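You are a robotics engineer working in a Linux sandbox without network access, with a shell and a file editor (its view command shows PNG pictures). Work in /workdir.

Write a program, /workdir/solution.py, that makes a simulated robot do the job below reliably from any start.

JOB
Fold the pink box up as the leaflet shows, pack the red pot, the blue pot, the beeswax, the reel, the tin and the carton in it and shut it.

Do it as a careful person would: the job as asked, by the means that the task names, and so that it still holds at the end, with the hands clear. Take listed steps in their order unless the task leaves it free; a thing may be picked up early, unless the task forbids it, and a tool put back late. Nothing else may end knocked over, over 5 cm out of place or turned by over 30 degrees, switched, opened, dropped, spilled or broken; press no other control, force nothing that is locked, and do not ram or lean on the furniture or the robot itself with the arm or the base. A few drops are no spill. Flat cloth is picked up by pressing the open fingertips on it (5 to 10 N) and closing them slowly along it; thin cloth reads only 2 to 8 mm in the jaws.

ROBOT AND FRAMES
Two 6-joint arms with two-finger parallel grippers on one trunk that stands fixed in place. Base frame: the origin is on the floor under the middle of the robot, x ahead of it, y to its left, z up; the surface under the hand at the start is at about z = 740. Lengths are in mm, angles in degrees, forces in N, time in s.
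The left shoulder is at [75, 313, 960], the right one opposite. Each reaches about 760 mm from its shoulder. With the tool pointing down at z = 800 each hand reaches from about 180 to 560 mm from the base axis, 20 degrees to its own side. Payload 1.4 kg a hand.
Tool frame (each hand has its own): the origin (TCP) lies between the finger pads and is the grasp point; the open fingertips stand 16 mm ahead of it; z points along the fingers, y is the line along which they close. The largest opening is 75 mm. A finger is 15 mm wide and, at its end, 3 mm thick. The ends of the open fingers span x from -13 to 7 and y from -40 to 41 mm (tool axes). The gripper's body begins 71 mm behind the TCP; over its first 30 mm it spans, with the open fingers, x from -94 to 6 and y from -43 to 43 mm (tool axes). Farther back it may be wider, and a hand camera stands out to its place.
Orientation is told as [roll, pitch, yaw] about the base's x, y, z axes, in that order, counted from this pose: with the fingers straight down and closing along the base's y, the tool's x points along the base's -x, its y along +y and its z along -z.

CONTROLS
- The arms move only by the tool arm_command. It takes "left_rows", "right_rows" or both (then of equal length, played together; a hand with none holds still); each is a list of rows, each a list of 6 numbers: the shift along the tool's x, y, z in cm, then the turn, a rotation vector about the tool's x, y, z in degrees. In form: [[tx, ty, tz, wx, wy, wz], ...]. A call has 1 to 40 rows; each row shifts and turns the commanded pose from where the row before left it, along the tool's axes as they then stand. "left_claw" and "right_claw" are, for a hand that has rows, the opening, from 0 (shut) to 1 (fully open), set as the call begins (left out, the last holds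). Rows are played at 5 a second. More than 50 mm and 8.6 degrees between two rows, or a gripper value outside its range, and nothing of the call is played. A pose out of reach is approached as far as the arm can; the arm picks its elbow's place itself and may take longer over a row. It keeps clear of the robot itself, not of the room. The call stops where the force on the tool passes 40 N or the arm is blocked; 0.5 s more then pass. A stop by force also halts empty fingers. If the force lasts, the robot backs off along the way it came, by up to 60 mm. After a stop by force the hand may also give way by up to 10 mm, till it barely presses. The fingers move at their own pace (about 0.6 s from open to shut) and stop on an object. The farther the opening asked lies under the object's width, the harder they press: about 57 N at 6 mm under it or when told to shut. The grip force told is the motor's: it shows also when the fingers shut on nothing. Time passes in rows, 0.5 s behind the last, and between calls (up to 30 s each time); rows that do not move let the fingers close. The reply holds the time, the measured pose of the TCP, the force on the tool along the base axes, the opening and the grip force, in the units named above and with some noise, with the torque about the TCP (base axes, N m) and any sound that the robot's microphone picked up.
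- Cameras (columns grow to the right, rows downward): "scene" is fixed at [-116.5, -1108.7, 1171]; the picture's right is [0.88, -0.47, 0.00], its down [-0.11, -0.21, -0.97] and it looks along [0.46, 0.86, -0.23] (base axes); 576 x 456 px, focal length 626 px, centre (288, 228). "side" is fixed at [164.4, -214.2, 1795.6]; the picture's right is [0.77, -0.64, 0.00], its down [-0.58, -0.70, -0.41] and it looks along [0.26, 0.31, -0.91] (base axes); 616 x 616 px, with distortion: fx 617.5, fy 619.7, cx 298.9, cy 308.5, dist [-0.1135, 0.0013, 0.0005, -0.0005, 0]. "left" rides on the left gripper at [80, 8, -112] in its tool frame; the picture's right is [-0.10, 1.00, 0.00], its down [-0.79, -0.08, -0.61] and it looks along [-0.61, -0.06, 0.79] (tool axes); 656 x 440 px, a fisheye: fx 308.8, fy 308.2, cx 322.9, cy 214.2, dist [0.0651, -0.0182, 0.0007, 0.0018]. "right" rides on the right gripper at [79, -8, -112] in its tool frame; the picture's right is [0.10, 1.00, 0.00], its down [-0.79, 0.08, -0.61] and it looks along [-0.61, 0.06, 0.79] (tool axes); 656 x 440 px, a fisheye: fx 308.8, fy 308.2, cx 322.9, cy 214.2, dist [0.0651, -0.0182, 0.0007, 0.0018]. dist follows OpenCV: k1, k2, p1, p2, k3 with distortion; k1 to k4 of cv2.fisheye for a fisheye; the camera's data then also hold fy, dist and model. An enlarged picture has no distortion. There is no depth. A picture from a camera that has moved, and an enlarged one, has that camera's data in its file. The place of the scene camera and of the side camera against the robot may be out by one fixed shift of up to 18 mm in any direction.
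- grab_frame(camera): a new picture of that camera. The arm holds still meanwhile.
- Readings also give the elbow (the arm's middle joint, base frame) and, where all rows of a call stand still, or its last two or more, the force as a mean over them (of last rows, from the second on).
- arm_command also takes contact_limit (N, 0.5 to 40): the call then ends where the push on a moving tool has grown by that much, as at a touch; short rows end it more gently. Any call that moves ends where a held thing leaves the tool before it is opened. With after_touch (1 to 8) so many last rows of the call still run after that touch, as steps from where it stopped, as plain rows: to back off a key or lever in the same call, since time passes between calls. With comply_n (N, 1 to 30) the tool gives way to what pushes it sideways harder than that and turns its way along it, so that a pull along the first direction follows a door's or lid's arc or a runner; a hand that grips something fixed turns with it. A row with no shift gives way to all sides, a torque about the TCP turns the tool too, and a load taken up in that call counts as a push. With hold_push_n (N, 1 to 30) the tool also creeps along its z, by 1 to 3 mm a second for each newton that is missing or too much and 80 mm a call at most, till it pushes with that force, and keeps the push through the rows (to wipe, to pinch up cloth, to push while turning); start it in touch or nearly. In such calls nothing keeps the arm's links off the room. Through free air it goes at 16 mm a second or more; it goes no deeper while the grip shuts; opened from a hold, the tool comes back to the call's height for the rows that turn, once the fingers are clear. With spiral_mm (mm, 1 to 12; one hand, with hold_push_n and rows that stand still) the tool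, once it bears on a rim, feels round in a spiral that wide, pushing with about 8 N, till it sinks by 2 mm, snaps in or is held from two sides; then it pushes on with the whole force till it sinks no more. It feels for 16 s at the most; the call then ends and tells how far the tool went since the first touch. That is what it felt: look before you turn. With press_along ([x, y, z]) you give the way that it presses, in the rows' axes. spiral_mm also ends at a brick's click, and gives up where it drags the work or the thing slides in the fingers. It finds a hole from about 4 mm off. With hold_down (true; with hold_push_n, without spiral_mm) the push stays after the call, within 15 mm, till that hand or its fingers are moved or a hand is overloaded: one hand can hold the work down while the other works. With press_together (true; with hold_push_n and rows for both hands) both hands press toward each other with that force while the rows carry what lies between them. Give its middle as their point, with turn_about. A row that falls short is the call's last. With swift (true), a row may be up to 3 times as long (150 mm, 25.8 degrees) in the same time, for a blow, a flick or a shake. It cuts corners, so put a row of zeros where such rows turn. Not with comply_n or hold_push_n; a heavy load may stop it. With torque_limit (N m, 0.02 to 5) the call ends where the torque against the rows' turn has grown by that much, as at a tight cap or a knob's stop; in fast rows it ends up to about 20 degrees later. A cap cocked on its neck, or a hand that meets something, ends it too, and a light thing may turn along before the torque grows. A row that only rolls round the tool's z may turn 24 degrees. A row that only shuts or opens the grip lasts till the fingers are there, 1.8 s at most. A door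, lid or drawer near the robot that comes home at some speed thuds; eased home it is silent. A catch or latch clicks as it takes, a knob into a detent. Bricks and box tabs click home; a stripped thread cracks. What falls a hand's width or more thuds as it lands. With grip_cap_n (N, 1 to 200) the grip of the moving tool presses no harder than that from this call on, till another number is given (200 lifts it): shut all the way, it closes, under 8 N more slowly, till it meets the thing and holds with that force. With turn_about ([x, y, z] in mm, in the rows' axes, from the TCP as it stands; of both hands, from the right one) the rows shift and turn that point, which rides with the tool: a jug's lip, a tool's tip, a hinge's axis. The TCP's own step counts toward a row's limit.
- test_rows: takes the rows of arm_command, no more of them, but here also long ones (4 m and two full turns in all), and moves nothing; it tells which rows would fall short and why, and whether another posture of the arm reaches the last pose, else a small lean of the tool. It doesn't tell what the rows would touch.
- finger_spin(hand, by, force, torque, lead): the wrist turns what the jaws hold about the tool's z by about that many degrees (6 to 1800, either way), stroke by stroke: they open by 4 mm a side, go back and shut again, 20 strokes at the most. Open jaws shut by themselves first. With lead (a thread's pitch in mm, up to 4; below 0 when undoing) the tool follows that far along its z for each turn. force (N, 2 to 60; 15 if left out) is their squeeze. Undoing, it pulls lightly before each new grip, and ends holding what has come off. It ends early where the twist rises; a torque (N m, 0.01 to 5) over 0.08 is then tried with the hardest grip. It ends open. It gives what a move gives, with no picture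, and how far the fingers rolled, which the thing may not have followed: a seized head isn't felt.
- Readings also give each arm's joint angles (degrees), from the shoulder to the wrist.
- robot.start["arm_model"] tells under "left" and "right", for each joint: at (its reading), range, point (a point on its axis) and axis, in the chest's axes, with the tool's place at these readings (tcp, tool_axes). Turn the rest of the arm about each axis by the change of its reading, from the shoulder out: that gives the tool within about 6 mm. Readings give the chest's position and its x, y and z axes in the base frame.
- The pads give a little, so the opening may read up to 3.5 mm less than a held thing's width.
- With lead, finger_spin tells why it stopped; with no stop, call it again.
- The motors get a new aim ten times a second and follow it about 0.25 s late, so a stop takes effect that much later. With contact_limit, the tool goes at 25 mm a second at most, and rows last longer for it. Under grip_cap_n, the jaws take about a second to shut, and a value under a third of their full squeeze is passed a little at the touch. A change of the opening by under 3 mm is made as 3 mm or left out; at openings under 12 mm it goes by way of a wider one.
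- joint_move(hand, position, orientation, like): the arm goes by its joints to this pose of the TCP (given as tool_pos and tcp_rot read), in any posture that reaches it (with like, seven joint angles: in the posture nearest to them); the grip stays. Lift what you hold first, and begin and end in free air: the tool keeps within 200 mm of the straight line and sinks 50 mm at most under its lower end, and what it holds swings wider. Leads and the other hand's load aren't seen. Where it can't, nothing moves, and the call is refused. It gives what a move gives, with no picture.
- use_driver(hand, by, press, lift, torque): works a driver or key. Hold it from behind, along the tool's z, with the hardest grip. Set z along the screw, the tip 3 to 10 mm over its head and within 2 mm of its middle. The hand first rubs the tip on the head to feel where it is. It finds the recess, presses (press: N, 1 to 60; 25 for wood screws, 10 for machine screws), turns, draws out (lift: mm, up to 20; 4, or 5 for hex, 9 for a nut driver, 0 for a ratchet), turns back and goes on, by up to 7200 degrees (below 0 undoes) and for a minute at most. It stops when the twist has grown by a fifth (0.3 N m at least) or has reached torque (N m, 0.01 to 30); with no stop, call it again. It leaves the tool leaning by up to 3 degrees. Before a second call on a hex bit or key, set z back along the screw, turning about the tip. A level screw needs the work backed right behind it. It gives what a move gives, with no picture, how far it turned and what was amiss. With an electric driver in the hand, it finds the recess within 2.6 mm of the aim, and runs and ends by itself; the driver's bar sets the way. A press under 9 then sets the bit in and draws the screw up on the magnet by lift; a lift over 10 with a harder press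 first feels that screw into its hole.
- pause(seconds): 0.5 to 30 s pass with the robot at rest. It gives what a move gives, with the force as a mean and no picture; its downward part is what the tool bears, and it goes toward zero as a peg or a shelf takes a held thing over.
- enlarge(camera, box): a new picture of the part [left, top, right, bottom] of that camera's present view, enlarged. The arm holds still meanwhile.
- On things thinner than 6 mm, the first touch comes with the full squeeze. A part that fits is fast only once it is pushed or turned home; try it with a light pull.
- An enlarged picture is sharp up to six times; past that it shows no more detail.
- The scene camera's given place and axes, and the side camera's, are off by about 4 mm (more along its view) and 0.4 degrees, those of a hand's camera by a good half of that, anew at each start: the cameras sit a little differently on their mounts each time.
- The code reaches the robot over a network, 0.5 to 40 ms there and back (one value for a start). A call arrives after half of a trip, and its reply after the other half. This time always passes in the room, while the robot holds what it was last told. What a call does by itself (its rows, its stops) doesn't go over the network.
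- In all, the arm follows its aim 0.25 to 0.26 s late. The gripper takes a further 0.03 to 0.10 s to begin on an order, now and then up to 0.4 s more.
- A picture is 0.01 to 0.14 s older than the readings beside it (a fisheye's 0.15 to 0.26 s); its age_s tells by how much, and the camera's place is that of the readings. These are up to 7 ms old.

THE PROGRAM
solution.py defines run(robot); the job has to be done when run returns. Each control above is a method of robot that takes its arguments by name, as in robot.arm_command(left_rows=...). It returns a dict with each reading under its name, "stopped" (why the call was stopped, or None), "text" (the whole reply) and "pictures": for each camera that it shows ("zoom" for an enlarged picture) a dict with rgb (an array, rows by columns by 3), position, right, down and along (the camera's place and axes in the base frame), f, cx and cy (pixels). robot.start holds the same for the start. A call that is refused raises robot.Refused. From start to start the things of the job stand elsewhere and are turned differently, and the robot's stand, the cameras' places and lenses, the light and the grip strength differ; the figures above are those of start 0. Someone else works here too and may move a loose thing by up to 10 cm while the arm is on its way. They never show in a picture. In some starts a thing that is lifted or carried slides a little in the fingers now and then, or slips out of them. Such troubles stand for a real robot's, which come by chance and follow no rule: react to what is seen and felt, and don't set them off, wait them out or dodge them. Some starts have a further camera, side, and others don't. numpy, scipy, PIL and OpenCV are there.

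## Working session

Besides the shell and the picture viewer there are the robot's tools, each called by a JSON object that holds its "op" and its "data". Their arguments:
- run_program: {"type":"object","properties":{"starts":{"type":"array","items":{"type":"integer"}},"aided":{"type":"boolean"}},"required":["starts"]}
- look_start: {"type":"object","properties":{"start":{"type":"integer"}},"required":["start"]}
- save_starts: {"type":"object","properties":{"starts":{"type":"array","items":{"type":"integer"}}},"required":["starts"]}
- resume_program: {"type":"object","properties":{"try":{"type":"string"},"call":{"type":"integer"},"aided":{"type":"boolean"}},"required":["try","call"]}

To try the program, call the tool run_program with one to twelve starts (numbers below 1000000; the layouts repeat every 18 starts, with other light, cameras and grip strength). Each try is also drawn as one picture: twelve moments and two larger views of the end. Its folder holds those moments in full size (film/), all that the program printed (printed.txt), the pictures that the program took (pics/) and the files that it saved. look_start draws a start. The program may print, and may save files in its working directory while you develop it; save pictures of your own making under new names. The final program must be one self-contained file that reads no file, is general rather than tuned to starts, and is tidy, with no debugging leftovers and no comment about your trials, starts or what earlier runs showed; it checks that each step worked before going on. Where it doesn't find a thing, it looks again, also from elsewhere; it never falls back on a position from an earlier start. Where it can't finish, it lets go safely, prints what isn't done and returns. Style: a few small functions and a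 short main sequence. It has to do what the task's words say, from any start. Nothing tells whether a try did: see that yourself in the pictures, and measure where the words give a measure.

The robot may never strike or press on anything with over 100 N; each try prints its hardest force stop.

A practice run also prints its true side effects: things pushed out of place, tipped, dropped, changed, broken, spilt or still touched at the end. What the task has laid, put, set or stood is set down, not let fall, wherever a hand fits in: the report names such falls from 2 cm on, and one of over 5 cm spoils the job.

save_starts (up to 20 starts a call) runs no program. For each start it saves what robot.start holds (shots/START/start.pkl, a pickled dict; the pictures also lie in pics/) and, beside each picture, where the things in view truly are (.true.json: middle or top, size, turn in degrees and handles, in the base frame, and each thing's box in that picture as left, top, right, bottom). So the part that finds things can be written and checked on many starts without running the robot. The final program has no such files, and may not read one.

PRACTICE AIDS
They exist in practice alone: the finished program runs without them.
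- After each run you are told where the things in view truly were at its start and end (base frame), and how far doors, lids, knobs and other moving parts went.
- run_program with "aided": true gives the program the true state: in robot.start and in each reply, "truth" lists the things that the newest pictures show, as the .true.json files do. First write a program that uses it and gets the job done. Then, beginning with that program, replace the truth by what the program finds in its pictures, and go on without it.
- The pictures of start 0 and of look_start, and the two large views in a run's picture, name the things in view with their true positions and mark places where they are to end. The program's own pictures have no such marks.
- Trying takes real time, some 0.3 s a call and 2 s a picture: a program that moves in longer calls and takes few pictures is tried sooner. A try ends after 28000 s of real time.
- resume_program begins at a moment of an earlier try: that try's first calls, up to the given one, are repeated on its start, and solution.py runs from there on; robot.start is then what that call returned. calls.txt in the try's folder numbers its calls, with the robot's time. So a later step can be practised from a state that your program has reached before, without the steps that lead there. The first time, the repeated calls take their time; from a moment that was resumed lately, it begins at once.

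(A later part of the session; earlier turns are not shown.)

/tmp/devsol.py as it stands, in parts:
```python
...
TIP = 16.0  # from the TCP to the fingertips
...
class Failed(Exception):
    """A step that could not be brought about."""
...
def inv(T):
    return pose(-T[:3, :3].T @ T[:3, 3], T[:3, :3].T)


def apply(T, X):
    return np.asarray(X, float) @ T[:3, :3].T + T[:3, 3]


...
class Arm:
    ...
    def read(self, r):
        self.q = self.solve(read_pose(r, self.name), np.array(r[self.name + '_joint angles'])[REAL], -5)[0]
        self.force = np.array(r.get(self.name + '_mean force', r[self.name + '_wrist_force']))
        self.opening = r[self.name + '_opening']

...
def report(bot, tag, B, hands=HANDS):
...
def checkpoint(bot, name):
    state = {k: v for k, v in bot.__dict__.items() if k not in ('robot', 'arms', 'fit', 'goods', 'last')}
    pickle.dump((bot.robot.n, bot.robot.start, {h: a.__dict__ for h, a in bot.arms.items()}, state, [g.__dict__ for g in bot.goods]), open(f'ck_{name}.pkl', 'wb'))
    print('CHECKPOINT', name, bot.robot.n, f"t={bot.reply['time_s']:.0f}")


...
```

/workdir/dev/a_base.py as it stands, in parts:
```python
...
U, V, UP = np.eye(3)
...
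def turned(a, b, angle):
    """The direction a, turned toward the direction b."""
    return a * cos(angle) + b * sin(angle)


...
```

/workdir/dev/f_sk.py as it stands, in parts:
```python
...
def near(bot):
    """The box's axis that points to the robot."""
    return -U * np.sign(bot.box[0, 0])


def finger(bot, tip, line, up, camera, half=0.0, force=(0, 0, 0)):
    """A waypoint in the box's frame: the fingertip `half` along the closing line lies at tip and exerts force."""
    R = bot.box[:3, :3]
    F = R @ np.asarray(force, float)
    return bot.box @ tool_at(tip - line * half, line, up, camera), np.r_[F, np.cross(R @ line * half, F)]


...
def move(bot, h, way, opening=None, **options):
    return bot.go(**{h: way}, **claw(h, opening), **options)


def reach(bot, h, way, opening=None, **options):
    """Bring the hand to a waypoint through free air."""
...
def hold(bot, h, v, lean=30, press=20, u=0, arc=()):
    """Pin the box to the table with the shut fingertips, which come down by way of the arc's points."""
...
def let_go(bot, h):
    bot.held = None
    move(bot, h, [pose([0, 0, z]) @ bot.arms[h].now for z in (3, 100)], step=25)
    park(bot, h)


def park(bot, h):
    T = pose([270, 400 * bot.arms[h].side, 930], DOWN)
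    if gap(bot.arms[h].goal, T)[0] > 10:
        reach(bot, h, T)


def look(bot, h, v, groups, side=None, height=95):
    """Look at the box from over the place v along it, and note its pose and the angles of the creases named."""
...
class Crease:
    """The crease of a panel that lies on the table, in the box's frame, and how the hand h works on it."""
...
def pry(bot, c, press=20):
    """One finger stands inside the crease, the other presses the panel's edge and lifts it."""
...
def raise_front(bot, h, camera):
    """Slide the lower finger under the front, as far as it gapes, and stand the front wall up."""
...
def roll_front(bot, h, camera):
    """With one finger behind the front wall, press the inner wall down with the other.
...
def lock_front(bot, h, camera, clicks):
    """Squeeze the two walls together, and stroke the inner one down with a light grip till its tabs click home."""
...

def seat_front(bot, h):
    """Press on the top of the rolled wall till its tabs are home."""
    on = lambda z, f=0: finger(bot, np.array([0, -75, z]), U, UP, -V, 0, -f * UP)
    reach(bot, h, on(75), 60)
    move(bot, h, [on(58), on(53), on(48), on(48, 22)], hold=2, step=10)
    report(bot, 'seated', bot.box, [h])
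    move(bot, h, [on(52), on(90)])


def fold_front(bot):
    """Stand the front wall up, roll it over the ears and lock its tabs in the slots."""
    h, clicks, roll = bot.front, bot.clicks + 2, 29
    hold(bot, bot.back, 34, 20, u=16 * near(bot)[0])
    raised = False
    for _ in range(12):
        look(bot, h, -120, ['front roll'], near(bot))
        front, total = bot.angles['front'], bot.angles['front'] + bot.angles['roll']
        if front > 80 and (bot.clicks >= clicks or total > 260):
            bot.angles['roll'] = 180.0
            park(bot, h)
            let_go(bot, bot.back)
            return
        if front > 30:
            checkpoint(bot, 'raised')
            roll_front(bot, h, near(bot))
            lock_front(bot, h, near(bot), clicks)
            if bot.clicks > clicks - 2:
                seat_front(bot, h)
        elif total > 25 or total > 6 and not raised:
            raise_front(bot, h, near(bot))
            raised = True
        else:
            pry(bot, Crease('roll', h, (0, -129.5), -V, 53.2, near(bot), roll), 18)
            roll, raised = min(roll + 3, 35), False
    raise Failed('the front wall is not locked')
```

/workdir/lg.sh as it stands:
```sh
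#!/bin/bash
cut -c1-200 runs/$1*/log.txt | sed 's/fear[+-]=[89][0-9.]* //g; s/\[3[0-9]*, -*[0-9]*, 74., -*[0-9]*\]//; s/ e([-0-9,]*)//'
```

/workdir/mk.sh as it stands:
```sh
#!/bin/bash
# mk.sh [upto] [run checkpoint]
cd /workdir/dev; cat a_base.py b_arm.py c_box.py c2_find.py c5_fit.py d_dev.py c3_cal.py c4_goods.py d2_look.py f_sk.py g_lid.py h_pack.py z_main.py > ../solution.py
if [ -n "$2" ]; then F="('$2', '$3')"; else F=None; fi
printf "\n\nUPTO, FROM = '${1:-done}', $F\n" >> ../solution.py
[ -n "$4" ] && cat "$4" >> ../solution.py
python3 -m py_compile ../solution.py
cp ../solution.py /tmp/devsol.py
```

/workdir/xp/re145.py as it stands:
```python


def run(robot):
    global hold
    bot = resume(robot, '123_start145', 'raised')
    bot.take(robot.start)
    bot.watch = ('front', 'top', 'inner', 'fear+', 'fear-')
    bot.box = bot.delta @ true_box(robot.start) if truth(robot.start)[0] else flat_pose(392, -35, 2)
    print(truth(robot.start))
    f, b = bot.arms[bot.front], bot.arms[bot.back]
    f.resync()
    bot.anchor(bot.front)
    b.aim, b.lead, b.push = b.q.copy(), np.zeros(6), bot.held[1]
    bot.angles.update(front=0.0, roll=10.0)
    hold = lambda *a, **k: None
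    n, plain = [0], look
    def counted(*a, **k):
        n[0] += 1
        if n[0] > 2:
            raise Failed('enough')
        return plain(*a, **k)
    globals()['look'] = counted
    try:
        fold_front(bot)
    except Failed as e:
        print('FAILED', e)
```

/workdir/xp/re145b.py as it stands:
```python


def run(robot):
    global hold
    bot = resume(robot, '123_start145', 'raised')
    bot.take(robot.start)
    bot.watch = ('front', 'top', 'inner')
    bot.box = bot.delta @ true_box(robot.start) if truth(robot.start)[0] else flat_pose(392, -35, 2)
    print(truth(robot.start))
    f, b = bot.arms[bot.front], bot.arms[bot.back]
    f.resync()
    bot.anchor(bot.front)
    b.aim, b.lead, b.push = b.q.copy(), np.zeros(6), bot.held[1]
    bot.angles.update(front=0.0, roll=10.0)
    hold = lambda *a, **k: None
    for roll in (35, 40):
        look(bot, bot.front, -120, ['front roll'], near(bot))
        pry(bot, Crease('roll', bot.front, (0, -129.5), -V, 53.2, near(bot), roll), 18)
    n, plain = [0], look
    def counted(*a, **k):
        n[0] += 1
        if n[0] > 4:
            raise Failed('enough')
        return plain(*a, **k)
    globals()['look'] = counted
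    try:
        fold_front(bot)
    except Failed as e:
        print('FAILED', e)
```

```bash
cd /workdir; ./lg.sh 132 | tail -n +18
```

```text
   anchor right 11.6 4.0 True
   look 3 t=660 wrong=0.018 (376,-47,-4) (375,-44,741,-4,0) front=1.4/1 roll=35.1/37
edge r (-0,-118,34) d(-0,-1,2) F(-3,3,2) o74.8 g1 |  bear+=84.3 front=1.8 inner=36.2 top=1.4
front r (-1,-115,44) d(-1,-2,-1) F(-2,3,3) o74.8 g2 |  front=11.8 inner=36.2 top=1.4
front r (-0,-112,49) d(-0,-8,-6) F(-2,4,4) o75.1 g1 |  front=17.3 inner=36.2 top=2.3
front r (0,-102,59) d(0,-15,-5) F(1,7,0) o75.1 g2 |  front=30.1 inner=38.5 top=3.1
front r (2,-71,80) d(2,-6,14) F(-1,5,-5) o74.5 g0 |  front=72.6 inner=37.6 top=0.6
front rest r (-3,-179,85) d(-3,1,-2) F(3,-1,-1) o74.8 g0 |  front=39.4 inner=37.5 side+=88.6 top=0.6
   look 4 t=678 wrong=0.023 (376,-46,-4) (375,-43,741,-4,0) front=35.9/39 roll=41.5/38
CHECKPOINT raised 363 t=678
up 50 r (0,-116,48) d(0,-0,0) F(-2,2,0) o54.5 g0 |  front=71.3 inner=38.8 top=1.9
up 57 r (-0,-89,49) d(-0,2,1) F(-0,2,0) o54.5 g0 |  front=90.6 inner=44.5 top=4.8
up 45 r (-0,-89,48) d(-0,2,-2) F(-2,0,-1) o54.8 g0 |  front=90.4 inner=45.4 top=4.8
up 70 r (-0,-85,38) d(-0,1,-5) F(-1,1,-8) o55.1 g2 |  front=90.6 inner=71.5 top=10.8
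up 95 r (-1,-84,30) d(-1,-2,-5) F(1,2,-7) o55.1 g2 |  front=90.6 inner=95.2 top=14.7
roll 108 w=42 r (-2,-73,27) d(-2,-4,-7) F(1,1,-2) o42.3 g1 |  front=90.6 inner=111.7 top=9.9
roll 120 w=41 r (-2,-73,24) d(-2,-6,-6) F(-0,0,-1) o42.3 g1 |  front=89.3 inner=121.9 top=9.2
roll 135 w=35 r (-2,-71,17) d(-2,-4,-8) F(2,0,-3) o35.4 g1 |  front=90.0 inner=133.9 top=9.2
   stop: stopped in row 5 (right hand): the held thing left the tool; the comma []
roll 150 w=27 r (-2,-71,12) d(0,0,-0) F(-1,0,1) o27.0 g2 |  front=89.9 inner=130.8 side-=88.5 top=20.5
low r (-3,-73,12) d(-3,-1,-5) F(3,2,3) o22.6 g8 |  front=90.4 inner=132.2 top=25.4
squeeze r (-2,-80,19) d(-2,-3,-11) F(-1,-3,9) o8.4 g48 |  back=2.3 front=90.6 inner=122.8 top=56.4
eased r (-2,-80,19) d(-2,-3,-11) F(-0,-2,8) o9.6 g7 |  front=90.6 inner=121.0 top=57.3
stroke r (-2,-82,2) d(-2,-3,-10) F(0,-1,-15) o9.3 g6 |  back=0.3 front=90.5 inner=119.9 top=59.4
squeeze r (-1,-79,27) d(-1,-2,-3) F(0,1,0) o8.1 g50 |  front=90.7 inner=123.2 top=55.8
eased r (-1,-79,27) d(-1,-2,-3) F(0,0,-0) o9.6 g7 |  front=90.5 inner=121.0 top=56.2
stroke r (-0,-81,2) d(-0,-3,-10) F(-1,-1,-19) o9.3 g6 |  front=90.5 inner=120.0 top=59.2
squeeze r (1,-79,28) d(1,-2,-2) F(-0,0,5) o8.1 g50 |  front=90.7 inner=123.2 top=55.9
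eased r (1,-79,28) d(1,-2,-2) F(2,1,5) o9.6 g6 |  front=90.5 inner=120.9 top=56.1
stroke r (1,-81,3) d(1,-2,-9) F(-1,-1,-13) o9.3 g4 |  front=90.5 inner=120.2 top=58.8
squeeze r (1,-79,28) d(1,-2,-2) F(1,1,0) o8.1 g50 |  front=90.7 inner=123.2 top=55.8
eased r (1,-79,28) d(1,-1,-2) F(1,1,0) o9.0 g11 |  front=90.6 inner=121.2 top=56.9
stroke r (0,-82,1) d(0,-3,-11) F(-1,-0,-25) o9.0 g10 |  front=90.5 inner=119.5 top=60.0
open r (1,-73,10) d(1,1,-4) F(2,0,0) o30.2 g1 |  front=87.8 inner=108.6 top=45.1
   look 5 t=750 wrong=0.021 (378,-45,-5) (376,-43,741,-4,0) front=49.4/52 roll=104.9/111
CHECKPOINT raised 402 t=750
upright r (-4,-60,40) d(-4,1,4) F(2,8,-1) o56.3 g2 |  front=90.5 inner=77.0 top=33.9
roll 108 w=42 r (-4,-70,24) d(-4,-0,-11) F(0,0,-3) o41.2 g1 |  front=80.3 inner=89.9 top=39.8
roll 120 w=41 r (-4,-66,20) d(-4,1,-10) F(-0,2,1) o40.6 g2 |  front=83.0 inner=96.7 top=38.2
roll 135 w=35 r (-4,-67,14) d(-4,1,-10) F(-1,3,-2) o33.9 g2 |  front=86.3 inner=104.4 top=41.1
roll 150 w=27 r (-4,-69,10) d(-4,2,-10) F(3,6,-2) o26.4 g2 |  front=89.0 inner=113.2 top=42.2
   stop: stopped in row 3 (right hand): the held thing left the tool; the comma []
low r (-4,-74,11) d(-4,-2,-5) F(3,1,2) o19.4 g2 |  front=89.7 inner=120.0 top=45.3
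squeeze r (-3,-80,25) d(-3,-2,-5) F(-0,-0,5) o8.1 g50 |  front=90.6 inner=123.0 top=56.1
eased r (-3,-80,25) d(-3,-2,-5) F(0,-0,5) o9.6 g8 |  front=90.5 inner=121.0 top=56.6
stroke r (-2,-81,2) d(-2,-2,-10) F(1,0,-15) o9.3 g7 |  front=90.5 inner=119.7 top=59.6
squeeze r (-1,-79,27) d(-1,-1,-3) F(1,1,0) o8.1 g48 |  front=90.7 inner=123.2 top=55.8
eased r (-1,-79,27) d(-1,-1,-3) F(1,1,0) o9.6 g7 |  front=90.5 inner=121.1 top=56.1
stroke r (-1,-81,2) d(-1,-2,-10) F(1,1,-20) o9.3 g6 |  front=90.5 inner=119.8 top=59.4
squeeze r (-1,-78,28) d(-1,-1,-2) F(-0,0,0) o8.1 g51 |  front=90.7 inner=123.2 top=55.8
eased r (-1,-78,28) d(-1,-1,-2) F(-0,0,-0) o9.6 g5 |  front=90.5 inner=121.0 top=56.0
stroke r (0,-80,3) d(0,-2,-9) F(-1,-1,-13) o9.3 g4 |  front=90.5 inner=120.0 top=59.2
squeeze r (-0,-78,30) d(-0,-0,-0) F(-1,1,0) o8.1 g50 |  front=90.7 inner=123.6 top=55.1
eased r (-0,-78,30) d(-0,-0,0) F(1,1,0) o9.0 g12 |  front=90.6 inner=121.5 top=55.9
stroke r (-0,-81,1) d(-0,-3,-11) F(-0,-1,-25) o9.0 g10 |  front=90.5 inner=119.2 top=60.3
open r (0,-71,10) d(0,3,-4) F(2,1,-0) o29.9 g0 |  front=87.6 inner=107.3 top=45.5
   look 6 t=821 wrong=0.024 (380,-44,-4) (377,-42,741,-4,0) front=49.9/52 roll=103.7/111
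CHECKPOINT raised 438 t=821
upright r (-3,-59,41) d(-3,2,5) F(1,7,-1) o56.0 g2 |  front=90.5 inner=77.0 top=34.1
roll 108 w=42 r (-3,-69,23) d(-3,0,-12) F(-0,1,-3) o42.6 g0 |  front=80.5 inner=90.4 top=39.6
roll 120 w=41 r (-3,-66,19) d(-3,1,-11) F(1,1,1) o39.7 g2 |  front=83.7 inner=98.3 top=38.3
roll 135 w=35 r (-3,-66,14) d(-3,2,-10) F(2,5,-3) o34.2 g2 |  front=86.2 inner=104.5 top=40.7
roll 150 w=27 r (-3,-68,10) d(-3,2,-10) F(4,5,-3) o25.8 g2 |  front=88.7 inner=113.4 top=43.2
   stop: stopped in row 4 (right hand): the held thing left the tool; the comma []
low r (-3,-74,9) d(-3,-2,-7) F(1,-0,3) o20.0 g2 |  front=89.7 inner=120.0 top=44.3
squeeze r (-1,-79,28) d(-1,-2,-2) F(-1,-1,0) o8.1 g50 |  front=90.7 inner=123.4 top=55.4
eased r (-1,-79,28) d(-1,-2,-2) F(-1,-1,0) o9.6 g8 |  front=90.5 inner=121.2 top=55.8
stroke r (-2,-80,2) d(-2,-2,-10) F(0,0,-16) o9.0 g6 |  front=90.5 inner=120.1 top=59.2
squeeze r (-1,-78,28) d(-1,-1,-2) F(-1,-0,5) o8.1 g48 |  front=90.7 inner=123.3 top=55.7
eased r (-1,-78,28) d(-1,-0,-2) F(-1,-0,5) o9.6 g8 |  front=90.5 inner=121.1 top=56.1
stroke r (-1,-81,2) d(-1,-2,-10) F(-1,-1,-20) o9.3 g5 |  front=90.5 inner=119.6 top=59.7
squeeze r (-1,-78,27) d(-1,-1,-3) F(-1,0,0) o8.1 g48 |  front=90.7 inner=123.3 top=55.6
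eased r (-2,-78,27) d(-2,-0,-3) F(-0,0,-0) o9.6 g6 |  front=90.5 inner=121.0 top=56.1
stroke r (-1,-80,3) d(-1,-2,-9) F(-1,-1,-14) o9.3 g4 |  front=90.5 inner=120.3 top=58.6
squeeze r (1,-79,26) d(1,-1,-4) F(1,0,0) o8.1 g45 |  front=90.6 inner=122.9 top=56.1
eased r (0,-79,26) d(0,-1,-4) F(0,0,-0) o9.0 g11 |  front=90.6 inner=121.1 top=57.3
stroke r (0,-80,1) d(0,-2,-11) F(2,1,-27) o9.0 g11 |  front=90.5 inner=119.2 top=60.3
open r (0,-71,10) d(0,3,-4) F(2,1,-1) o29.9 g0 |  front=87.5 inner=107.0 top=45.5
FAILED enough
```

```bash
cd /workdir; grep -n "def tool_at" -A12 dev/a_base.py; grep -n "def turned" -A4 dev/a_base.py; sed -n 398,406p runs/132_start145/calls.txt; python3 - <<'E'
p='dev/f_sk.py'; s=open(p).read()
a=s.index('def seat_front('); b=s.index('def fold_front(')
s=s[:a]+'''def press_top(bot, h, press):
    """Lead the front wall upright by its top, and bear on the top till its crease gives."""
    def at(front, z, f=(0, 0)):
        along, inward = turned(UP, -V, 90 - front), turned(V, UP, 90 - front)
        return finger(bot, -81.5 * V + z * along + 5 * inward, U, along, -V, 0, f[0] * inward - f[1] * along)
    front = bot.angles['front']
    reach(bot, h, at(front, 85), 60)
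    move(bot, h, [at(front, 62), at(front, 56), at(front, 53, (0, 8))], step=10, hold=1)
    report(bot, 'on top', bot.box, [h])
    for a in np.linspace(front, 90, 4)[1:]:
        move(bot, h, at(a, 53, (4, 10)), step=6)
        report(bot, f'led {a:.0f}', bot.box, [h])
    for f in (20, 25, press):
        move(bot, h, at(90, 50, (8, f)), hold=2)
        report(bot, f'pressed {f}', bot.box, [h])
    move(bot, h, [at(90, 51, (2, 5)), at(90, 56), at(90, 90)], step=12)
    report(bot, 'off', bot.box, [h])


'''+s[a:]
s=s.replace('''        if front > 30:
            checkpoint(bot, 'raised')
''','''        if front > 30 and total > 130 and not pressed:
            press_top(bot, h, 30)
            pressed = True
        elif front > 30:
            pressed = False
            checkpoint(bot, 'raised')
''').replace("    raised = False\n    for _ in range(12)", "    raised = pressed = False\n    for _ in range(12)")
open(p,'w').write(s)
E
sed -i 's/n\[0\] > 2/n[0] > 3/' xp/re145.py; ./mk.sh done 123_start145 raised /workdir/xp/re145.py
```

```text
103:def tool_at(tip, line, up, camera):
104-    """The tool's pose from the middle of its fingertips, its closing line, the way up it and its camera's side."""
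105-    z = -unit(up)
106-    y = unit(line - z * np.dot(line, z))
107-    y = y * np.sign(np.cross(y, z) @ camera)
108-    return pose(np.asarray(tip) - TIP * z, np.array([np.cross(y, z), y, z]).T)
109-
110-
111-def sin(a):
112-    return np.sin(np.radians(a))
113-
114-
115-def cos(a):
119:def turned(a, b, angle):
120-    """The direction a, turned toward the direction b."""
121-    return a * cos(angle) + b * sin(angle)
122-
123-
398 746.8 s arm_command
399 748.1 s arm_command
400 748.9 s joint_move
401 749.9 s pause
402 750.0 s grab_frame
403 754.4 s arm_command
404 756.0 s arm_command
405 757.7 s arm_command
406 759.5 s arm_command
```

{"op": "resume_program", "data": {"try": "122_start145", "call": 363, "aided": true}}

```text
start 145: the program ran to its end; ended at 790 s after 46 calls; force stops 0; side effects: none; picture: runs/133_start145/film.png
truly, at the start (base frame, mm): pink box middle [385.0, -34.0, 741.0], turned -15.0 degrees; red pot middle [639.0, 81.0, 751.0], turned -147.0 degrees; pink box inside top [386.0, -32.0, 743.0], turned -15.0 degrees; blue pot middle [632.0, -15.0, 751.0], turned 95.0 degrees; beeswax middle [605.0, -109.0, 749.0], turned 114.0 degrees; reel middle [597.0, 172.0, 750.0], turned -11.0 degrees; tin middle [530.0, -170.0, 749.0], turned 162.0 degrees; carton middle [640.0, -225.0, 750.0], turned 173.0 degrees; pink box left back ear middle [316.0, 94.0, 741.0], turned to 0.0 degrees (shut 90.0, open 0.0); pink box left lid wing middle [352.0, 192.0, 741.0], turned to 0.0 degrees (shut 90.0, open 0.0); pink box back wall middle [413.0, 68.0, 741.0], turned to -0.0 degrees (shut 90.0, open 0.0); pink box left side middle [288.0, -8.0, 741.0], turned to -0.0 degrees (shut 90.0, open 0.0); pink box left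 front ear middle [260.0, -111.0, 741.0], turned to -0.0 degrees (shut 90.0, open 0.0); pink box wall top middle [351.0, -162.0, 741.0], turned to -0.0 degrees (shut 90.0, open 0.0); pink box inner wall middle [344.0, -188.0, 741.0], turned to 0.0 degrees (shut 90.0, open 0.0); pink box front wall middle [358.0, -136.0, 741.0], turned to -0.0 degrees (shut 90.0, open 0.0)
truly, at the end (base frame, mm): pink box middle [375.0, -38.0, 741.0], turned -4.0 degrees; red pot middle [639.0, 81.0, 751.0], turned -147.0 degrees; pink box inside top [376.0, -37.0, 743.0], turned -4.0 degrees; blue pot middle [632.0, -15.0, 751.0], turned 95.0 degrees; beeswax middle [605.0, -109.0, 749.0], turned 114.0 degrees; reel middle [597.0, 172.0, 750.0], turned -11.0 degrees; tin middle [516.0, -213.0, 749.0], turned 158.0 degrees; carton middle [640.0, -225.0, 750.0], turned 173.0 degrees; pink box lid flap middle [394.0, 263.0, 742.0], turned to 0.2 degrees (shut 90.0, open 0.0); pink box left lid wing middle [298.0, 176.0, 742.0], turned to 0.1 degrees (shut 90.0, open 0.0); teal peg bar middle [436.0, -578.0, 753.0], turned -87.0 degrees; pink box lid middle [388.0, 168.0, 742.0], turned to -0.4 degrees (shut 90.0, open 0.0); pink box wall top middle [371.0, -117.0, 790.0], turned to 88.5 degrees (shut 90.0, open 0.0); pink box left front ear middle [323.0, -114.0, 766.0], turned to 89.6 degrees (shut 90.0, open 0.0); purple t-shirt middle [447.0, 619.0, 765.0], its own corners (two of the hem, then the upper outer ends) [[380.0, 617.0, 742.0], [446.0, 594.0, 767.0], [424.0, 699.0, 741.0], [426.0, 541.0, 741.0]], the middle of its top edge [517.0, 691.0, 741.0], 20% lying open; pink box front wall middle [370.0, -120.0, 766.0], turned to 89.4 degrees (shut 90.0, open 0.0)
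truly, parts that move: pink box left back ear turns from 90 (shut) to 0 (open) degrees: 0 at the start, 0 to 91.7 on the way, 91.6 at the end; pink box left lid wing turns from 90 (shut) to 0 (open) degrees: 0 at the start, 0 to 0.1 on the way, 0.1 at the end; pink box back wall turns from 90 (shut) to 0 (open) degrees: -0 at the start, -0 to 0.4 on the way, 0.3 at the end; pink box left side turns from 90 (shut) to 0 (open) degrees: -0 at the start, -0 to 90 on the way, 89.2 at the end; pink box left front ear turns from 90 (shut) to 0 (open) degrees: -0 at the start, -0 to 92.3 on the way, 89.6 at the end; pink box wall top turns from 90 (shut) to 0 (open) degrees: -0 at the start, -0 to 89.9 on the way, 88.5 at the end; pink box inner wall turns from 90 (shut) to 0 (open) degrees: 0 at the start, 0 to 112.9 on the way, 90.6 at the end; pink box front wall turns from 90 (shut) to 0 (open) degrees: -0 at the start, -0 to 90.7 on the way, 89.4 at the end
```

```bash
cd /workdir; ./lg.sh 133
```

```text
((375.0, -38.0, 741.0, -4.0, 0), {'bear-': 91.7, 'inner': 73.5, 'back': 0.4, 'top': 34.3, 'side-': 88.8, 'bear+': 88.6, 'front': 52.3, 'fear-': 89.3})
   look 1 t=696 wrong=0.017 (376,-45,-4) (375,-38,741,-4,0) front=54.7/52 roll=101.2/108
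on top r (-4,-111,43) d(-4,-3,-3) F(1,8,-11) o59.4 g0 |  front=48.5 inner=73.5 side-=88.8 top=45.9
led 66 r (-3,-75,54) d(-3,23,4) F(5,5,-8) o59.2 g0 |  front=90.6 inner=70.5 top=47.1
led 78 r (-3,-73,54) d(-3,14,2) F(4,6,-9) o59.2 g0 |  front=90.6 inner=70.5 top=50.4
led 90 r (-3,-72,55) d(-3,4,2) F(3,5,-12) o59.2 g0 |  front=90.6 inner=70.5 top=52.1
pressed 20 r (-4,-69,50) d(-4,8,-0) F(1,7,-24) o59.2 g0 |  front=90.7 inner=70.0 top=88.1
   stop:  [('right hand out of reach, approached as far as the arm can', 'row 4 (row 4: the arm would meet the other arm; short by 4.0 mm and 0.0 degrees)')]
pressed 25 r (-4,-69,50) d(0,0,0) F(1,6,-26) o59.2 g0 |  front=90.7 inner=70.0 top=88.5
   stop:  [('right hand out of reach, approached as far as the arm can', 'row 1 (row 1: the arm would meet the other arm; short by 3.0 mm and 0.0 degrees)')]
pressed 30 r (-4,-69,50) d(0,0,0) F(1,7,-26) o59.2 g0 |  front=90.7 inner=70.0 top=88.5
off r (-3,-71,54) d(-3,6,-36) F(0,3,-3) o59.4 g0 |  front=90.6 inner=70.0 top=74.3
   anchor right 59.8 9.5 True
   look 2 t=721 wrong=0.022 (378,-42,-4) (375,-38,741,-4,0) front=56.1/53 roll=111.3/121
CHECKPOINT raised 336 t=721
upright r (-2,-58,39) d(-2,3,5) F(-0,7,0) o53.1 g2 |  front=90.5 inner=71.4 top=48.6
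roll 120 w=41 r (-3,-66,25) d(-3,1,-5) F(2,2,-2) o40.3 g0 |  front=82.1 inner=78.1 top=52.8
roll 135 w=35 r (-2,-65,14) d(-2,3,-10) F(3,4,-2) o33.6 g1 |  front=86.3 inner=89.7 top=57.7
roll 150 w=27 r (-2,-67,10) d(-2,3,-10) F(2,5,-2) o26.1 g2 |  front=88.6 inner=96.0 top=62.0
low r (-2,-72,10) d(-2,-0,-6) F(2,1,0) o21.2 g1 |  front=88.7 inner=100.9 top=64.2
squeeze r (-1,-79,27) d(-1,-1,-3) F(-1,-1,-0) o8.4 g50 |  front=90.3 inner=112.9 top=67.1
eased r (-1,-79,27) d(-1,-2,-3) F(-1,-1,0) o9.0 g7 |  front=90.2 inner=112.8 top=67.0
stroke r (-0,-79,2) d(-0,-1,-10) F(0,-0,-15) o9.3 g6 |  front=89.7 inner=102.8 top=77.5
squeeze r (1,-77,32) d(1,1,2) F(-1,-0,0) o8.7 g50 |  front=90.2 inner=104.3 top=76.0
eased r (1,-77,32) d(1,1,2) F(-0,0,0) o9.3 g8 |  front=90.1 inner=104.3 top=76.0
stroke r (2,-80,2) d(2,-1,-10) F(-1,-1,-19) o9.3 g8 |  front=89.7 inner=100.6 top=79.8 heard: click, click
open r (-1,-77,9) d(-1,-3,-5) F(2,1,-0) o30.2 g0 |  front=89.5 inner=100.5 top=78.5
seated r (-3,-77,48) d(-3,-2,0) F(-1,-1,-28) o60.3 g0 |  front=89.8 inner=90.6 top=89.9
   look 3 t=777 wrong=0.055 (376,-43,-5) (375,-38,741,-4,0) front=90.5/89 roll=111.6/179
   anchor left 7.3 1.4 False
```

```bash
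cd /workdir; python3 - <<'E'
p='dev/f_sk.py'; s=open(p).read()
a=s.index('def press_top('); 
s=s[:a]+'''def press_top(bot, h, front=90):
    """Lead the front wall upright by its top, and bear on the top till its crease gives or the tabs are home."""
    def at(angle, z, f=(0, 0)):
        along, inward = turned(UP, -V, 90 - angle), turned(V, UP, 90 - angle)
        return finger(bot, -81.5 * V + z * along + 6 * inward, U, along, -V, 0, f[0] * inward - f[1] * along)
    reach(bot, h, at(front, 80), 60)
    move(bot, h, [at(front, 60), at(front, 54), at(front, 51, (0, 6)), at(90, 51, (2, 8))], step=10)
    report(bot, 'led', bot.box, [h])
    move(bot, h, at(90, 48, (2, 23)), hold=2)
    report(bot, 'seated', bot.box, [h])
    move(bot, h, [at(90, 52), at(90, 90)])


def fold_front(bot):
    """Stand the front wall up, roll it over the ears and lock its tabs in the slots."""
    h, clicks, roll, raised = bot.front, bot.clicks + 2, 29, False
    check = lambda: look(bot, h, -120, ['front roll'], near(bot))
    hold(bot, bot.back, 34, 20, u=16 * near(bot)[0])
    for _ in range(12):
        check()
        front, total = bot.angles['front'], bot.angles['front'] + bot.angles['roll']
        if front > 80 and (bot.clicks >= clicks or total > 260):
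            bot.angles['roll'] = 180.0
            park(bot, h)
            let_go(bot, bot.back)
            return
        if front > 30:
            checkpoint(bot, 'raised')
            if bot.angles['roll'] > 70:
                press_top(bot, h, front)
                check()
            roll_front(bot, h, near(bot))
            lock_front(bot, h, near(bot), clicks)
            if bot.clicks > clicks - 2:
                press_top(bot, h)
        elif total > 25 or total > 6 and not raised:
            raise_front(bot, h, near(bot))
            raised = True
        else:
            pry(bot, Crease('roll', h, (0, -129.5), -V, 53.2, near(bot), roll), 18)
            roll, raised = min(roll + 3, 35), False
    raise Failed('the front wall is not locked')
'''
open(p,'w').write(s)
E
sed -i 's/n\[0\] > 4/n[0] > 5/' xp/re145b.py; ./mk.sh done 123_start145 raised /workdir/xp/re145b.py
```

```text
(no output)
```

{"op": "resume_program", "data": {"try": "122_start145", "call": 319, "aided": true}}

```text
start 145: the program ran to its end; ended at 863 s after 129 calls; force stops 1, the hardest at 42 N; side effects: kit box is still touched; kit box right back ear is still touched; picture: runs/134_start145/film.png
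truly, at the start (base frame, mm): pink box middle [385.0, -34.0, 741.0], turned -15.0 degrees; red pot middle [639.0, 81.0, 751.0], turned -147.0 degrees; pink box inside top [386.0, -32.0, 743.0], turned -15.0 degrees; blue pot middle [632.0, -15.0, 751.0], turned 95.0 degrees; beeswax middle [605.0, -109.0, 749.0], turned 114.0 degrees; reel middle [597.0, 172.0, 750.0], turned -11.0 degrees; tin middle [530.0, -170.0, 749.0], turned 162.0 degrees; carton middle [640.0, -225.0, 750.0], turned 173.0 degrees; pink box left back ear middle [316.0, 94.0, 741.0], turned to 0.0 degrees (shut 90.0, open 0.0); pink box left lid wing middle [352.0, 192.0, 741.0], turned to 0.0 degrees (shut 90.0, open 0.0); pink box back wall middle [413.0, 68.0, 741.0], turned to -0.0 degrees (shut 90.0, open 0.0); pink box left side middle [288.0, -8.0, 741.0], turned to -0.0 degrees (shut 90.0, open 0.0); pink box left front ear middle [260.0, -111.0, 741.0], turned to -0.0 degrees (shut 90.0, open 0.0); pink box wall top middle [351.0, -162.0, 741.0], turned to -0.0 degrees (shut 90.0, open 0.0); pink box inner wall middle [344.0, -188.0, 741.0], turned to 0.0 degrees (shut 90.0, open 0.0); pink box front wall middle [358.0, -136.0, 741.0], turned to -0.0 degrees (shut 90.0, open 0.0)
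truly, at the end (base frame, mm): pink box middle [375.0, -36.0, 741.0], turned -4.0 degrees; red pot middle [639.0, 81.0, 751.0], turned -147.0 degrees; pink box inside top [375.0, -34.0, 743.0], turned -4.0 degrees; blue pot middle [632.0, -15.0, 751.0], turned 95.0 degrees; beeswax middle [605.0, -109.0, 749.0], turned 114.0 degrees; reel middle [597.0, 172.0, 750.0], turned -11.0 degrees; tin middle [516.0, -213.0, 749.0], turned 158.0 degrees; carton middle [640.0, -225.0, 750.0], turned 173.0 degrees; pink box left back ear middle [331.0, 45.0, 765.0], turned to 91.5 degrees (shut 90.0, open 0.0); pink box inner wall middle [370.0, -124.0, 794.0], turned to 69.6 degrees (shut 90.0, open 0.0); pink box back wall middle [382.0, 70.0, 742.0], turned to 0.4 degrees (shut 90.0, open 0.0); pink box wall top middle [368.0, -146.0, 783.0], turned to 38.8 degrees (shut 90.0, open 0.0); pink box left side middle [299.0, -31.0, 766.0], turned to 89.8 degrees (shut 90.0, open 0.0); pink box right back ear middle [431.0, 42.0, 766.0], turned to 84.0 degrees (shut 90.0, open 0.0); pink box front wall middle [369.0, -132.0, 761.0], turned to 52.3 degrees (shut 90.0, open 0.0); pink box right front ear middle [418.0, -117.0, 766.0], turned to 89.4 degrees (shut 90.0, open 0.0)
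truly, parts that move: pink box left back ear turns from 90 (shut) to 0 (open) degrees: 0 at the start, 0 to 91.8 on the way, 91.5 at the end; pink box left lid wing turns from 90 (shut) to 0 (open) degrees: 0 at the start, 0 to 0 on the way, 0 at the end; pink box back wall turns from 90 (shut) to 0 (open) degrees: -0 at the start, -0 to 0.7 on the way, 0.4 at the end; pink box left side turns from 90 (shut) to 0 (open) degrees: -0 at the start, -0 to 91.7 on the way, 89.8 at the end; pink box left front ear turns from 90 (shut) to 0 (open) degrees: -0 at the start, -0 to 101.1 on the way, 88.5 at the end; pink box wall top turns from 90 (shut) to 0 (open) degrees: -0 at the start, -1.7 to 72.6 on the way, 38.8 at the end; pink box inner wall turns from 90 (shut) to 0 (open) degrees: 0 at the start, 0 to 134 on the way, 69.6 at the end; pink box front wall turns from 90 (shut) to 0 (open) degrees: -0 at the start, -0.2 to 90.7 on the way, 52.3 at the end
```

```bash
cd /workdir; ./lg.sh 134 | tail -n +26 | grep -v -E '^(eased|squeeze)'
```

```text
   look 4 t=678 wrong=0.022 (375,-40,-4) (374,-38,741,-4,0) front=35.8/39 roll=42.7/39
CHECKPOINT raised 363 t=678
up 51 r (0,-116,47) d(0,-1,-0) F(-2,2,1) o55.1 g0 |  front=71.3 inner=39.5 top=1.9
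up 58 r (-0,-89,48) d(-0,1,1) F(-2,2,0) o54.8 g0 |  front=90.6 inner=44.2 top=4.4
up 45 r (-0,-90,48) d(-0,1,-2) F(-1,1,-1) o55.1 g0 |  front=90.1 inner=44.8 top=4.4
up 70 r (-0,-85,38) d(-0,0,-5) F(-0,2,-7) o55.4 g1 |  front=90.6 inner=72.2 top=10.1
up 95 r (-0,-84,32) d(-0,-3,-3) F(-2,3,-7) o55.4 g1 |  front=90.6 inner=89.4 top=14.6
roll 108 w=42 r (-1,-74,29) d(-1,-5,-6) F(0,1,-4) o41.5 g1 |  front=90.6 inner=110.3 top=10.9
roll 120 w=41 r (-1,-73,25) d(-1,-6,-5) F(1,0,-2) o41.5 g1 |  front=89.6 inner=121.1 top=9.6
roll 135 w=35 r (-2,-72,18) d(-2,-4,-7) F(1,-0,-3) o34.5 g0 |  front=90.1 inner=134.0 top=9.4
   stop: stopped in row 3 (right hand): the held thing left the tool; the comma []
roll 150 w=27 r (-1,-72,16) d(-1,-1,-4) F(2,1,-6) o25.8 g2 |  front=90.5 inner=133.1 top=19.0
   stop: stopped in row 4 (right hand): the held thing left the tool; the comma []
low r (-2,-72,17) d(0,-0,-0) F(0,-1,0) o21.5 g4 |  front=90.4 inner=130.6 top=27.9
stroke r (-1,-81,2) d(-1,-2,-10) F(0,-0,-16) o9.3 g6 |  front=90.5 inner=119.9 top=59.3
stroke r (-0,-81,2) d(-0,-2,-10) F(-0,-0,-19) o9.3 g5 |  front=90.5 inner=119.8 top=59.4
stroke r (1,-80,3) d(1,-2,-9) F(-1,-1,-13) o9.3 g4 |  front=90.5 inner=120.1 top=59.0
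stroke r (-0,-81,1) d(-0,-2,-11) F(0,-0,-26) o9.0 g12 |  front=90.5 inner=119.3 top=60.2
open r (-1,-73,8) d(-1,1,-6) F(1,0,0) o30.2 g0 |  front=88.2 inner=109.8 top=46.9
   look 5 t=755 wrong=0.020 (377,-39,-4) (375,-37,741,-4,0) front=49.9/52 roll=106.0/112
CHECKPOINT raised 404 t=755
led r (-2,-97,54) d(-2,-21,3) F(2,7,-10) o60.0 g0 |  fear+=109.9 fear-=101.1 front=68.2 inner=72.6 top=46.8
seated r (-9,-121,15) d(-9,-46,-33) F(-4,7,-17) o60.0 g1 |  front=-0.0 inner=108.7 top=56.1
   look 6 t=776 wrong=0.022 (377,-41,-5) (375,-37,741,-4,0) front=22.8/22 roll=105.5/112
upright r (-1,-60,36) d(-1,1,0) F(1,7,2) o56.5 g3 |  front=78.8 inner=77.6 side-=88.1 top=34.5
roll 108 w=42 r (-2,-68,26) d(-2,1,-9) F(-2,-0,-4) o41.8 g1 |  front=79.9 inner=87.9 top=39.0
roll 120 w=41 r (-3,-65,21) d(-3,2,-8) F(0,1,0) o40.3 g2 |  front=82.8 inner=98.7 top=35.3
roll 135 w=35 r (-3,-65,16) d(-3,3,-8) F(3,4,-2) o33.6 g1 |  front=86.2 inner=103.7 top=41.8
roll 150 w=27 r (-3,-67,12) d(-3,3,-8) F(3,7,-4) o26.1 g3 |  front=88.3 inner=110.6 top=45.6
low r (-2,-73,11) d(-2,-0,-5) F(2,1,-1) o21.5 g0 |  front=89.5 inner=118.3 top=45.6
stroke r (0,-79,2) d(0,-0,-10) F(-0,-1,-15) o9.3 g7 |  front=90.5 inner=119.4 top=60.0
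stroke r (1,-79,2) d(1,-0,-10) F(-1,-1,-19) o9.0 g5 |  front=90.5 inner=119.3 top=60.1
stroke r (1,-79,3) d(1,-0,-9) F(-1,-1,-14) o9.0 g4 |  front=90.5 inner=119.8 top=59.7
stroke r (1,-80,1) d(1,-1,-11) F(-0,-1,-26) o9.0 g12 |  front=90.5 inner=118.6 top=61.0
open r (1,-73,9) d(1,1,-4) F(2,0,0) o30.2 g1 |  front=88.3 inner=109.9 top=47.0
   look 7 t=846 wrong=0.020 (378,-40,-4) (375,-36,741,-4,0) front=50.1/52 roll=107.2/113
CHECKPOINT raised 444 t=846
led r (-2,-86,55) d(-2,-11,4) F(3,5,-11) o60.0 g0 |  fear+=111.2 front=79.9 inner=66.7 top=48.7
seated r (-3,-91,50) d(-3,-16,3) F(-1,3,-28) o60.0 g0 |  fear+=102.3 front=71.6 inner=43.9 top=72.6
FAILED enough
```

```bash
cd /workdir; python3 - <<'E'
p='dev/f_sk.py'; s=open(p).read()
a=s.index('def press_top('); b=s.index('def fold_front(')
s=s[:a]+'''def press_top(bot, h, front=90):
    """Lead the front wall upright by its top, and bear on the top till its crease gives or the tabs are home."""
    def at(angle, z, f=(0, 0), lean=0):
        along, inward = turned(UP, -V, 90 - angle), turned(V, UP, 90 - angle)
        up = turned(UP, -V, min(45, 90 - angle + lean))
        return finger(bot, -81.5 * V + z * along + 5 * inward, U, up, -V, 0, f[0] * inward - f[1] * along)
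    lead = [at(front, 52, (2, 3)), at(0.5 * front + 45, 52, (6, 5), 20), at(90, 52, (6, 7), 20)] if front < 85 else []
    reach(bot, h, at(front, 80), 60)
    move(bot, h, [at(front, 60), at(front, 55)] + lead, step=10, hold=1)
    report(bot, 'led', bot.box, [h])
    if apply(inv(bot.box) @ bot.arms[h].now, TIP * UP)[1] > -84:
        move(bot, h, [at(90, 50, (2, 9)), at(90, 48, (2, 23))], hold=2)
        report(bot, 'seated', bot.box, [h])
    move(bot, h, [at(90, 53), at(90, 90)])


'''+s[b:]
open(p,'w').write(s)
E
./mk.sh done 123_start145 raised /workdir/xp/re145.py; sed -n 402,406p runs/134_start145/calls.txt
```

```text
402 753.7 s joint_move
403 754.7 s pause
404 754.8 s grab_frame
405 760.5 s arm_command
406 763.9 s arm_command
```

{"op": "resume_program", "data": {"try": "134_start145", "call": 404, "aided": true}}

```text
start 145: the program ran to its end; ended at 874 s after 51 calls; force stops 1, the hardest at 42 N; side effects: none; picture: runs/135_start145/film.png
truly, at the start (base frame, mm): pink box middle [385.0, -34.0, 741.0], turned -15.0 degrees; red pot middle [639.0, 81.0, 751.0], turned -147.0 degrees; pink box inside top [386.0, -32.0, 743.0], turned -15.0 degrees; blue pot middle [632.0, -15.0, 751.0], turned 95.0 degrees; beeswax middle [605.0, -109.0, 749.0], turned 114.0 degrees; reel middle [597.0, 172.0, 750.0], turned -11.0 degrees; tin middle [530.0, -170.0, 749.0], turned 162.0 degrees; carton middle [640.0, -225.0, 750.0], turned 173.0 degrees; pink box left back ear middle [316.0, 94.0, 741.0], turned to 0.0 degrees (shut 90.0, open 0.0); pink box left lid wing middle [352.0, 192.0, 741.0], turned to 0.0 degrees (shut 90.0, open 0.0); pink box back wall middle [413.0, 68.0, 741.0], turned to -0.0 degrees (shut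 90.0, open 0.0); pink box left side middle [288.0, -8.0, 741.0], turned to -0.0 degrees (shut 90.0, open 0.0); pink box left front ear middle [260.0, -111.0, 741.0], turned to -0.0 degrees (shut 90.0, open 0.0); pink box wall top middle [351.0, -162.0, 741.0], turned to -0.0 degrees (shut 90.0, open 0.0); pink box inner wall middle [344.0, -188.0, 741.0], turned to 0.0 degrees (shut 90.0, open 0.0); pink box front wall middle [358.0, -136.0, 741.0], turned to -0.0 degrees (shut 90.0, open 0.0)
truly, at the end (base frame, mm): pink box middle [375.0, -37.0, 741.0], turned -4.0 degrees; red pot middle [639.0, 81.0, 751.0], turned -147.0 degrees; pink box inside top [375.0, -35.0, 743.0], turned -4.0 degrees; blue pot middle [632.0, -15.0, 751.0], turned 95.0 degrees; beeswax middle [605.0, -109.0, 749.0], turned 114.0 degrees; reel middle [597.0, 172.0, 750.0], turned -11.0 degrees; tin middle [516.0, -213.0, 749.0], turned 158.0 degrees; carton middle [640.0, -225.0, 750.0], turned 173.0 degrees; pink box lid flap middle [394.0, 265.0, 742.0], turned to 0.1 degrees (shut 90.0, open 0.0); pink box left lid wing middle [298.0, 178.0, 742.0], turned to 0.1 degrees (shut 90.0, open 0.0); teal peg bar middle [436.0, -578.0, 753.0], turned -87.0 degrees; pink box lid middle [388.0, 169.0, 742.0], turned to -0.1 degrees (shut 90.0, open 0.0); pink box wall top middle [370.0, -115.0, 790.0], turned to 81.9 degrees (shut 90.0, open 0.0); pink box left front ear middle [322.0, -112.0, 766.0], turned to 89.6 degrees (shut 90.0, open 0.0); purple t-shirt middle [447.0, 619.0, 765.0], its own corners (two of the hem, then the upper outer ends) [[380.0, 617.0, 742.0], [446.0, 594.0, 767.0], [424.0, 699.0, 741.0], [426.0, 541.0, 741.0]], the middle of its top edge [517.0, 691.0, 741.0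], 20% lying open; pink box front wall middle [369.0, -119.0, 766.0], turned to 89.5 degrees (shut 90.0, open 0.0)
truly, parts that move: pink box left back ear turns from 90 (shut) to 0 (open) degrees: 0 at the start, 0 to 91.8 on the way, 91.5 at the end; pink box left lid wing turns from 90 (shut) to 0 (open) degrees: 0 at the start, 0 to 0.1 on the way, 0.1 at the end; pink box back wall turns from 90 (shut) to 0 (open) degrees: -0 at the start, -0 to 0.7 on the way, 0.1 at the end; pink box left side turns from 90 (shut) to 0 (open) degrees: -0 at the start, -0 to 89.8 on the way, 89 at the end; pink box left front ear turns from 90 (shut) to 0 (open) degrees: -0 at the start, -0 to 92.7 on the way, 89.6 at the end; pink box wall top turns from 90 (shut) to 0 (open) degrees: -0 at the start, -1.7 to 89.9 on the way, 81.9 at the end; pink box inner wall turns from 90 (shut) to 0 (open) degrees: 0 at the start, 0 to 134 on the way, 97.2 at the end; pink box front wall turns from 90 (shut) to 0 (open) degrees: -0 at the start, -0.2 to 90.7 on the way, 89.5 at the end
```

```bash
cd /workdir; ./lg.sh 135 | grep -v -E '^(eased|squeeze)'
```

```text
((375.0, -37.0, 741.0, -4.0, 0), {'bear-': 91.6, 'inner': 77.9, 'top': 34.1, 'back': 0.4, 'side-': 89.7, 'bear+': 85.2, 'front': 52.4, 'fear-': 89.4})
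   look 1 t=758 wrong=0.020 (376,-44,-5) (375,-37,741,-4,0) front=54.9/52 roll=104.6/112
CHECKPOINT raised 323 t=758
led r (-2,-70,55) d(-2,7,3) F(3,7,-11) o59.7 g0 |  front=90.7 inner=77.8 side-=89.5 top=52.3
seated r (-2,-70,49) d(-2,6,1) F(0,0,-28) o59.7 g0 |  front=88.6 inner=72.1 top=89.9
   look 2 t=780 wrong=0.023 (377,-43,-5) (375,-37,741,-4,0) front=58.4/52 roll=109.5/119
upright r (-3,-56,40) d(-3,5,5) F(2,6,2) o54.5 g3 |  front=90.5 inner=70.7 top=48.2
roll 120 w=41 r (-3,-64,26) d(-3,3,-4) F(1,2,-2) o40.6 g0 |  front=81.5 inner=78.5 top=51.3
roll 135 w=35 r (-3,-63,16) d(-3,5,-9) F(2,3,-2) o34.8 g1 |  front=85.8 inner=89.2 top=55.8
roll 150 w=27 r (-3,-65,11) d(-3,5,-10) F(1,5,-2) o26.1 g2 |  front=87.9 inner=98.4 top=59.4
low r (-3,-71,10) d(-3,1,-6) F(2,1,1) o20.3 g1 |  front=88.9 inner=106.2 top=59.7
stroke r (1,-78,3) d(1,1,-9) F(-2,-2,-16) o9.3 g6 |  front=89.7 inner=104.2 top=76.1
stroke r (2,-78,2) d(2,1,-10) F(0,-1,-19) o9.3 g8 |  front=89.6 inner=101.1 top=79.2
stroke r (3,-78,3) d(3,1,-9) F(-1,-1,-14) o9.3 g6 |  front=89.7 inner=102.3 top=78.0
stroke r (1,-79,1) d(1,-0,-11) F(-0,-1,-26) o9.3 g13 |  front=89.7 inner=99.6 top=80.9 heard: click, click
open r (-1,-77,10) d(-1,-3,-4) F(2,2,-0) o30.2 g0 |  front=89.5 inner=99.8 top=79.2
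led r (-1,-81,53) d(-1,-5,-2) F(-0,1,-1) o60.0 g0 |  front=89.5 inner=99.9 top=79.1
seated r (-4,-80,48) d(-4,-3,0) F(1,2,-29) o60.0 g0 |  front=90.5 inner=97.8 top=82.7
   look 3 t=862 wrong=0.025 (378,-41,-4) (375,-37,741,-4,0) front=88.7/90 roll=183.9/179
   anchor left 10.0 1.4 False
```

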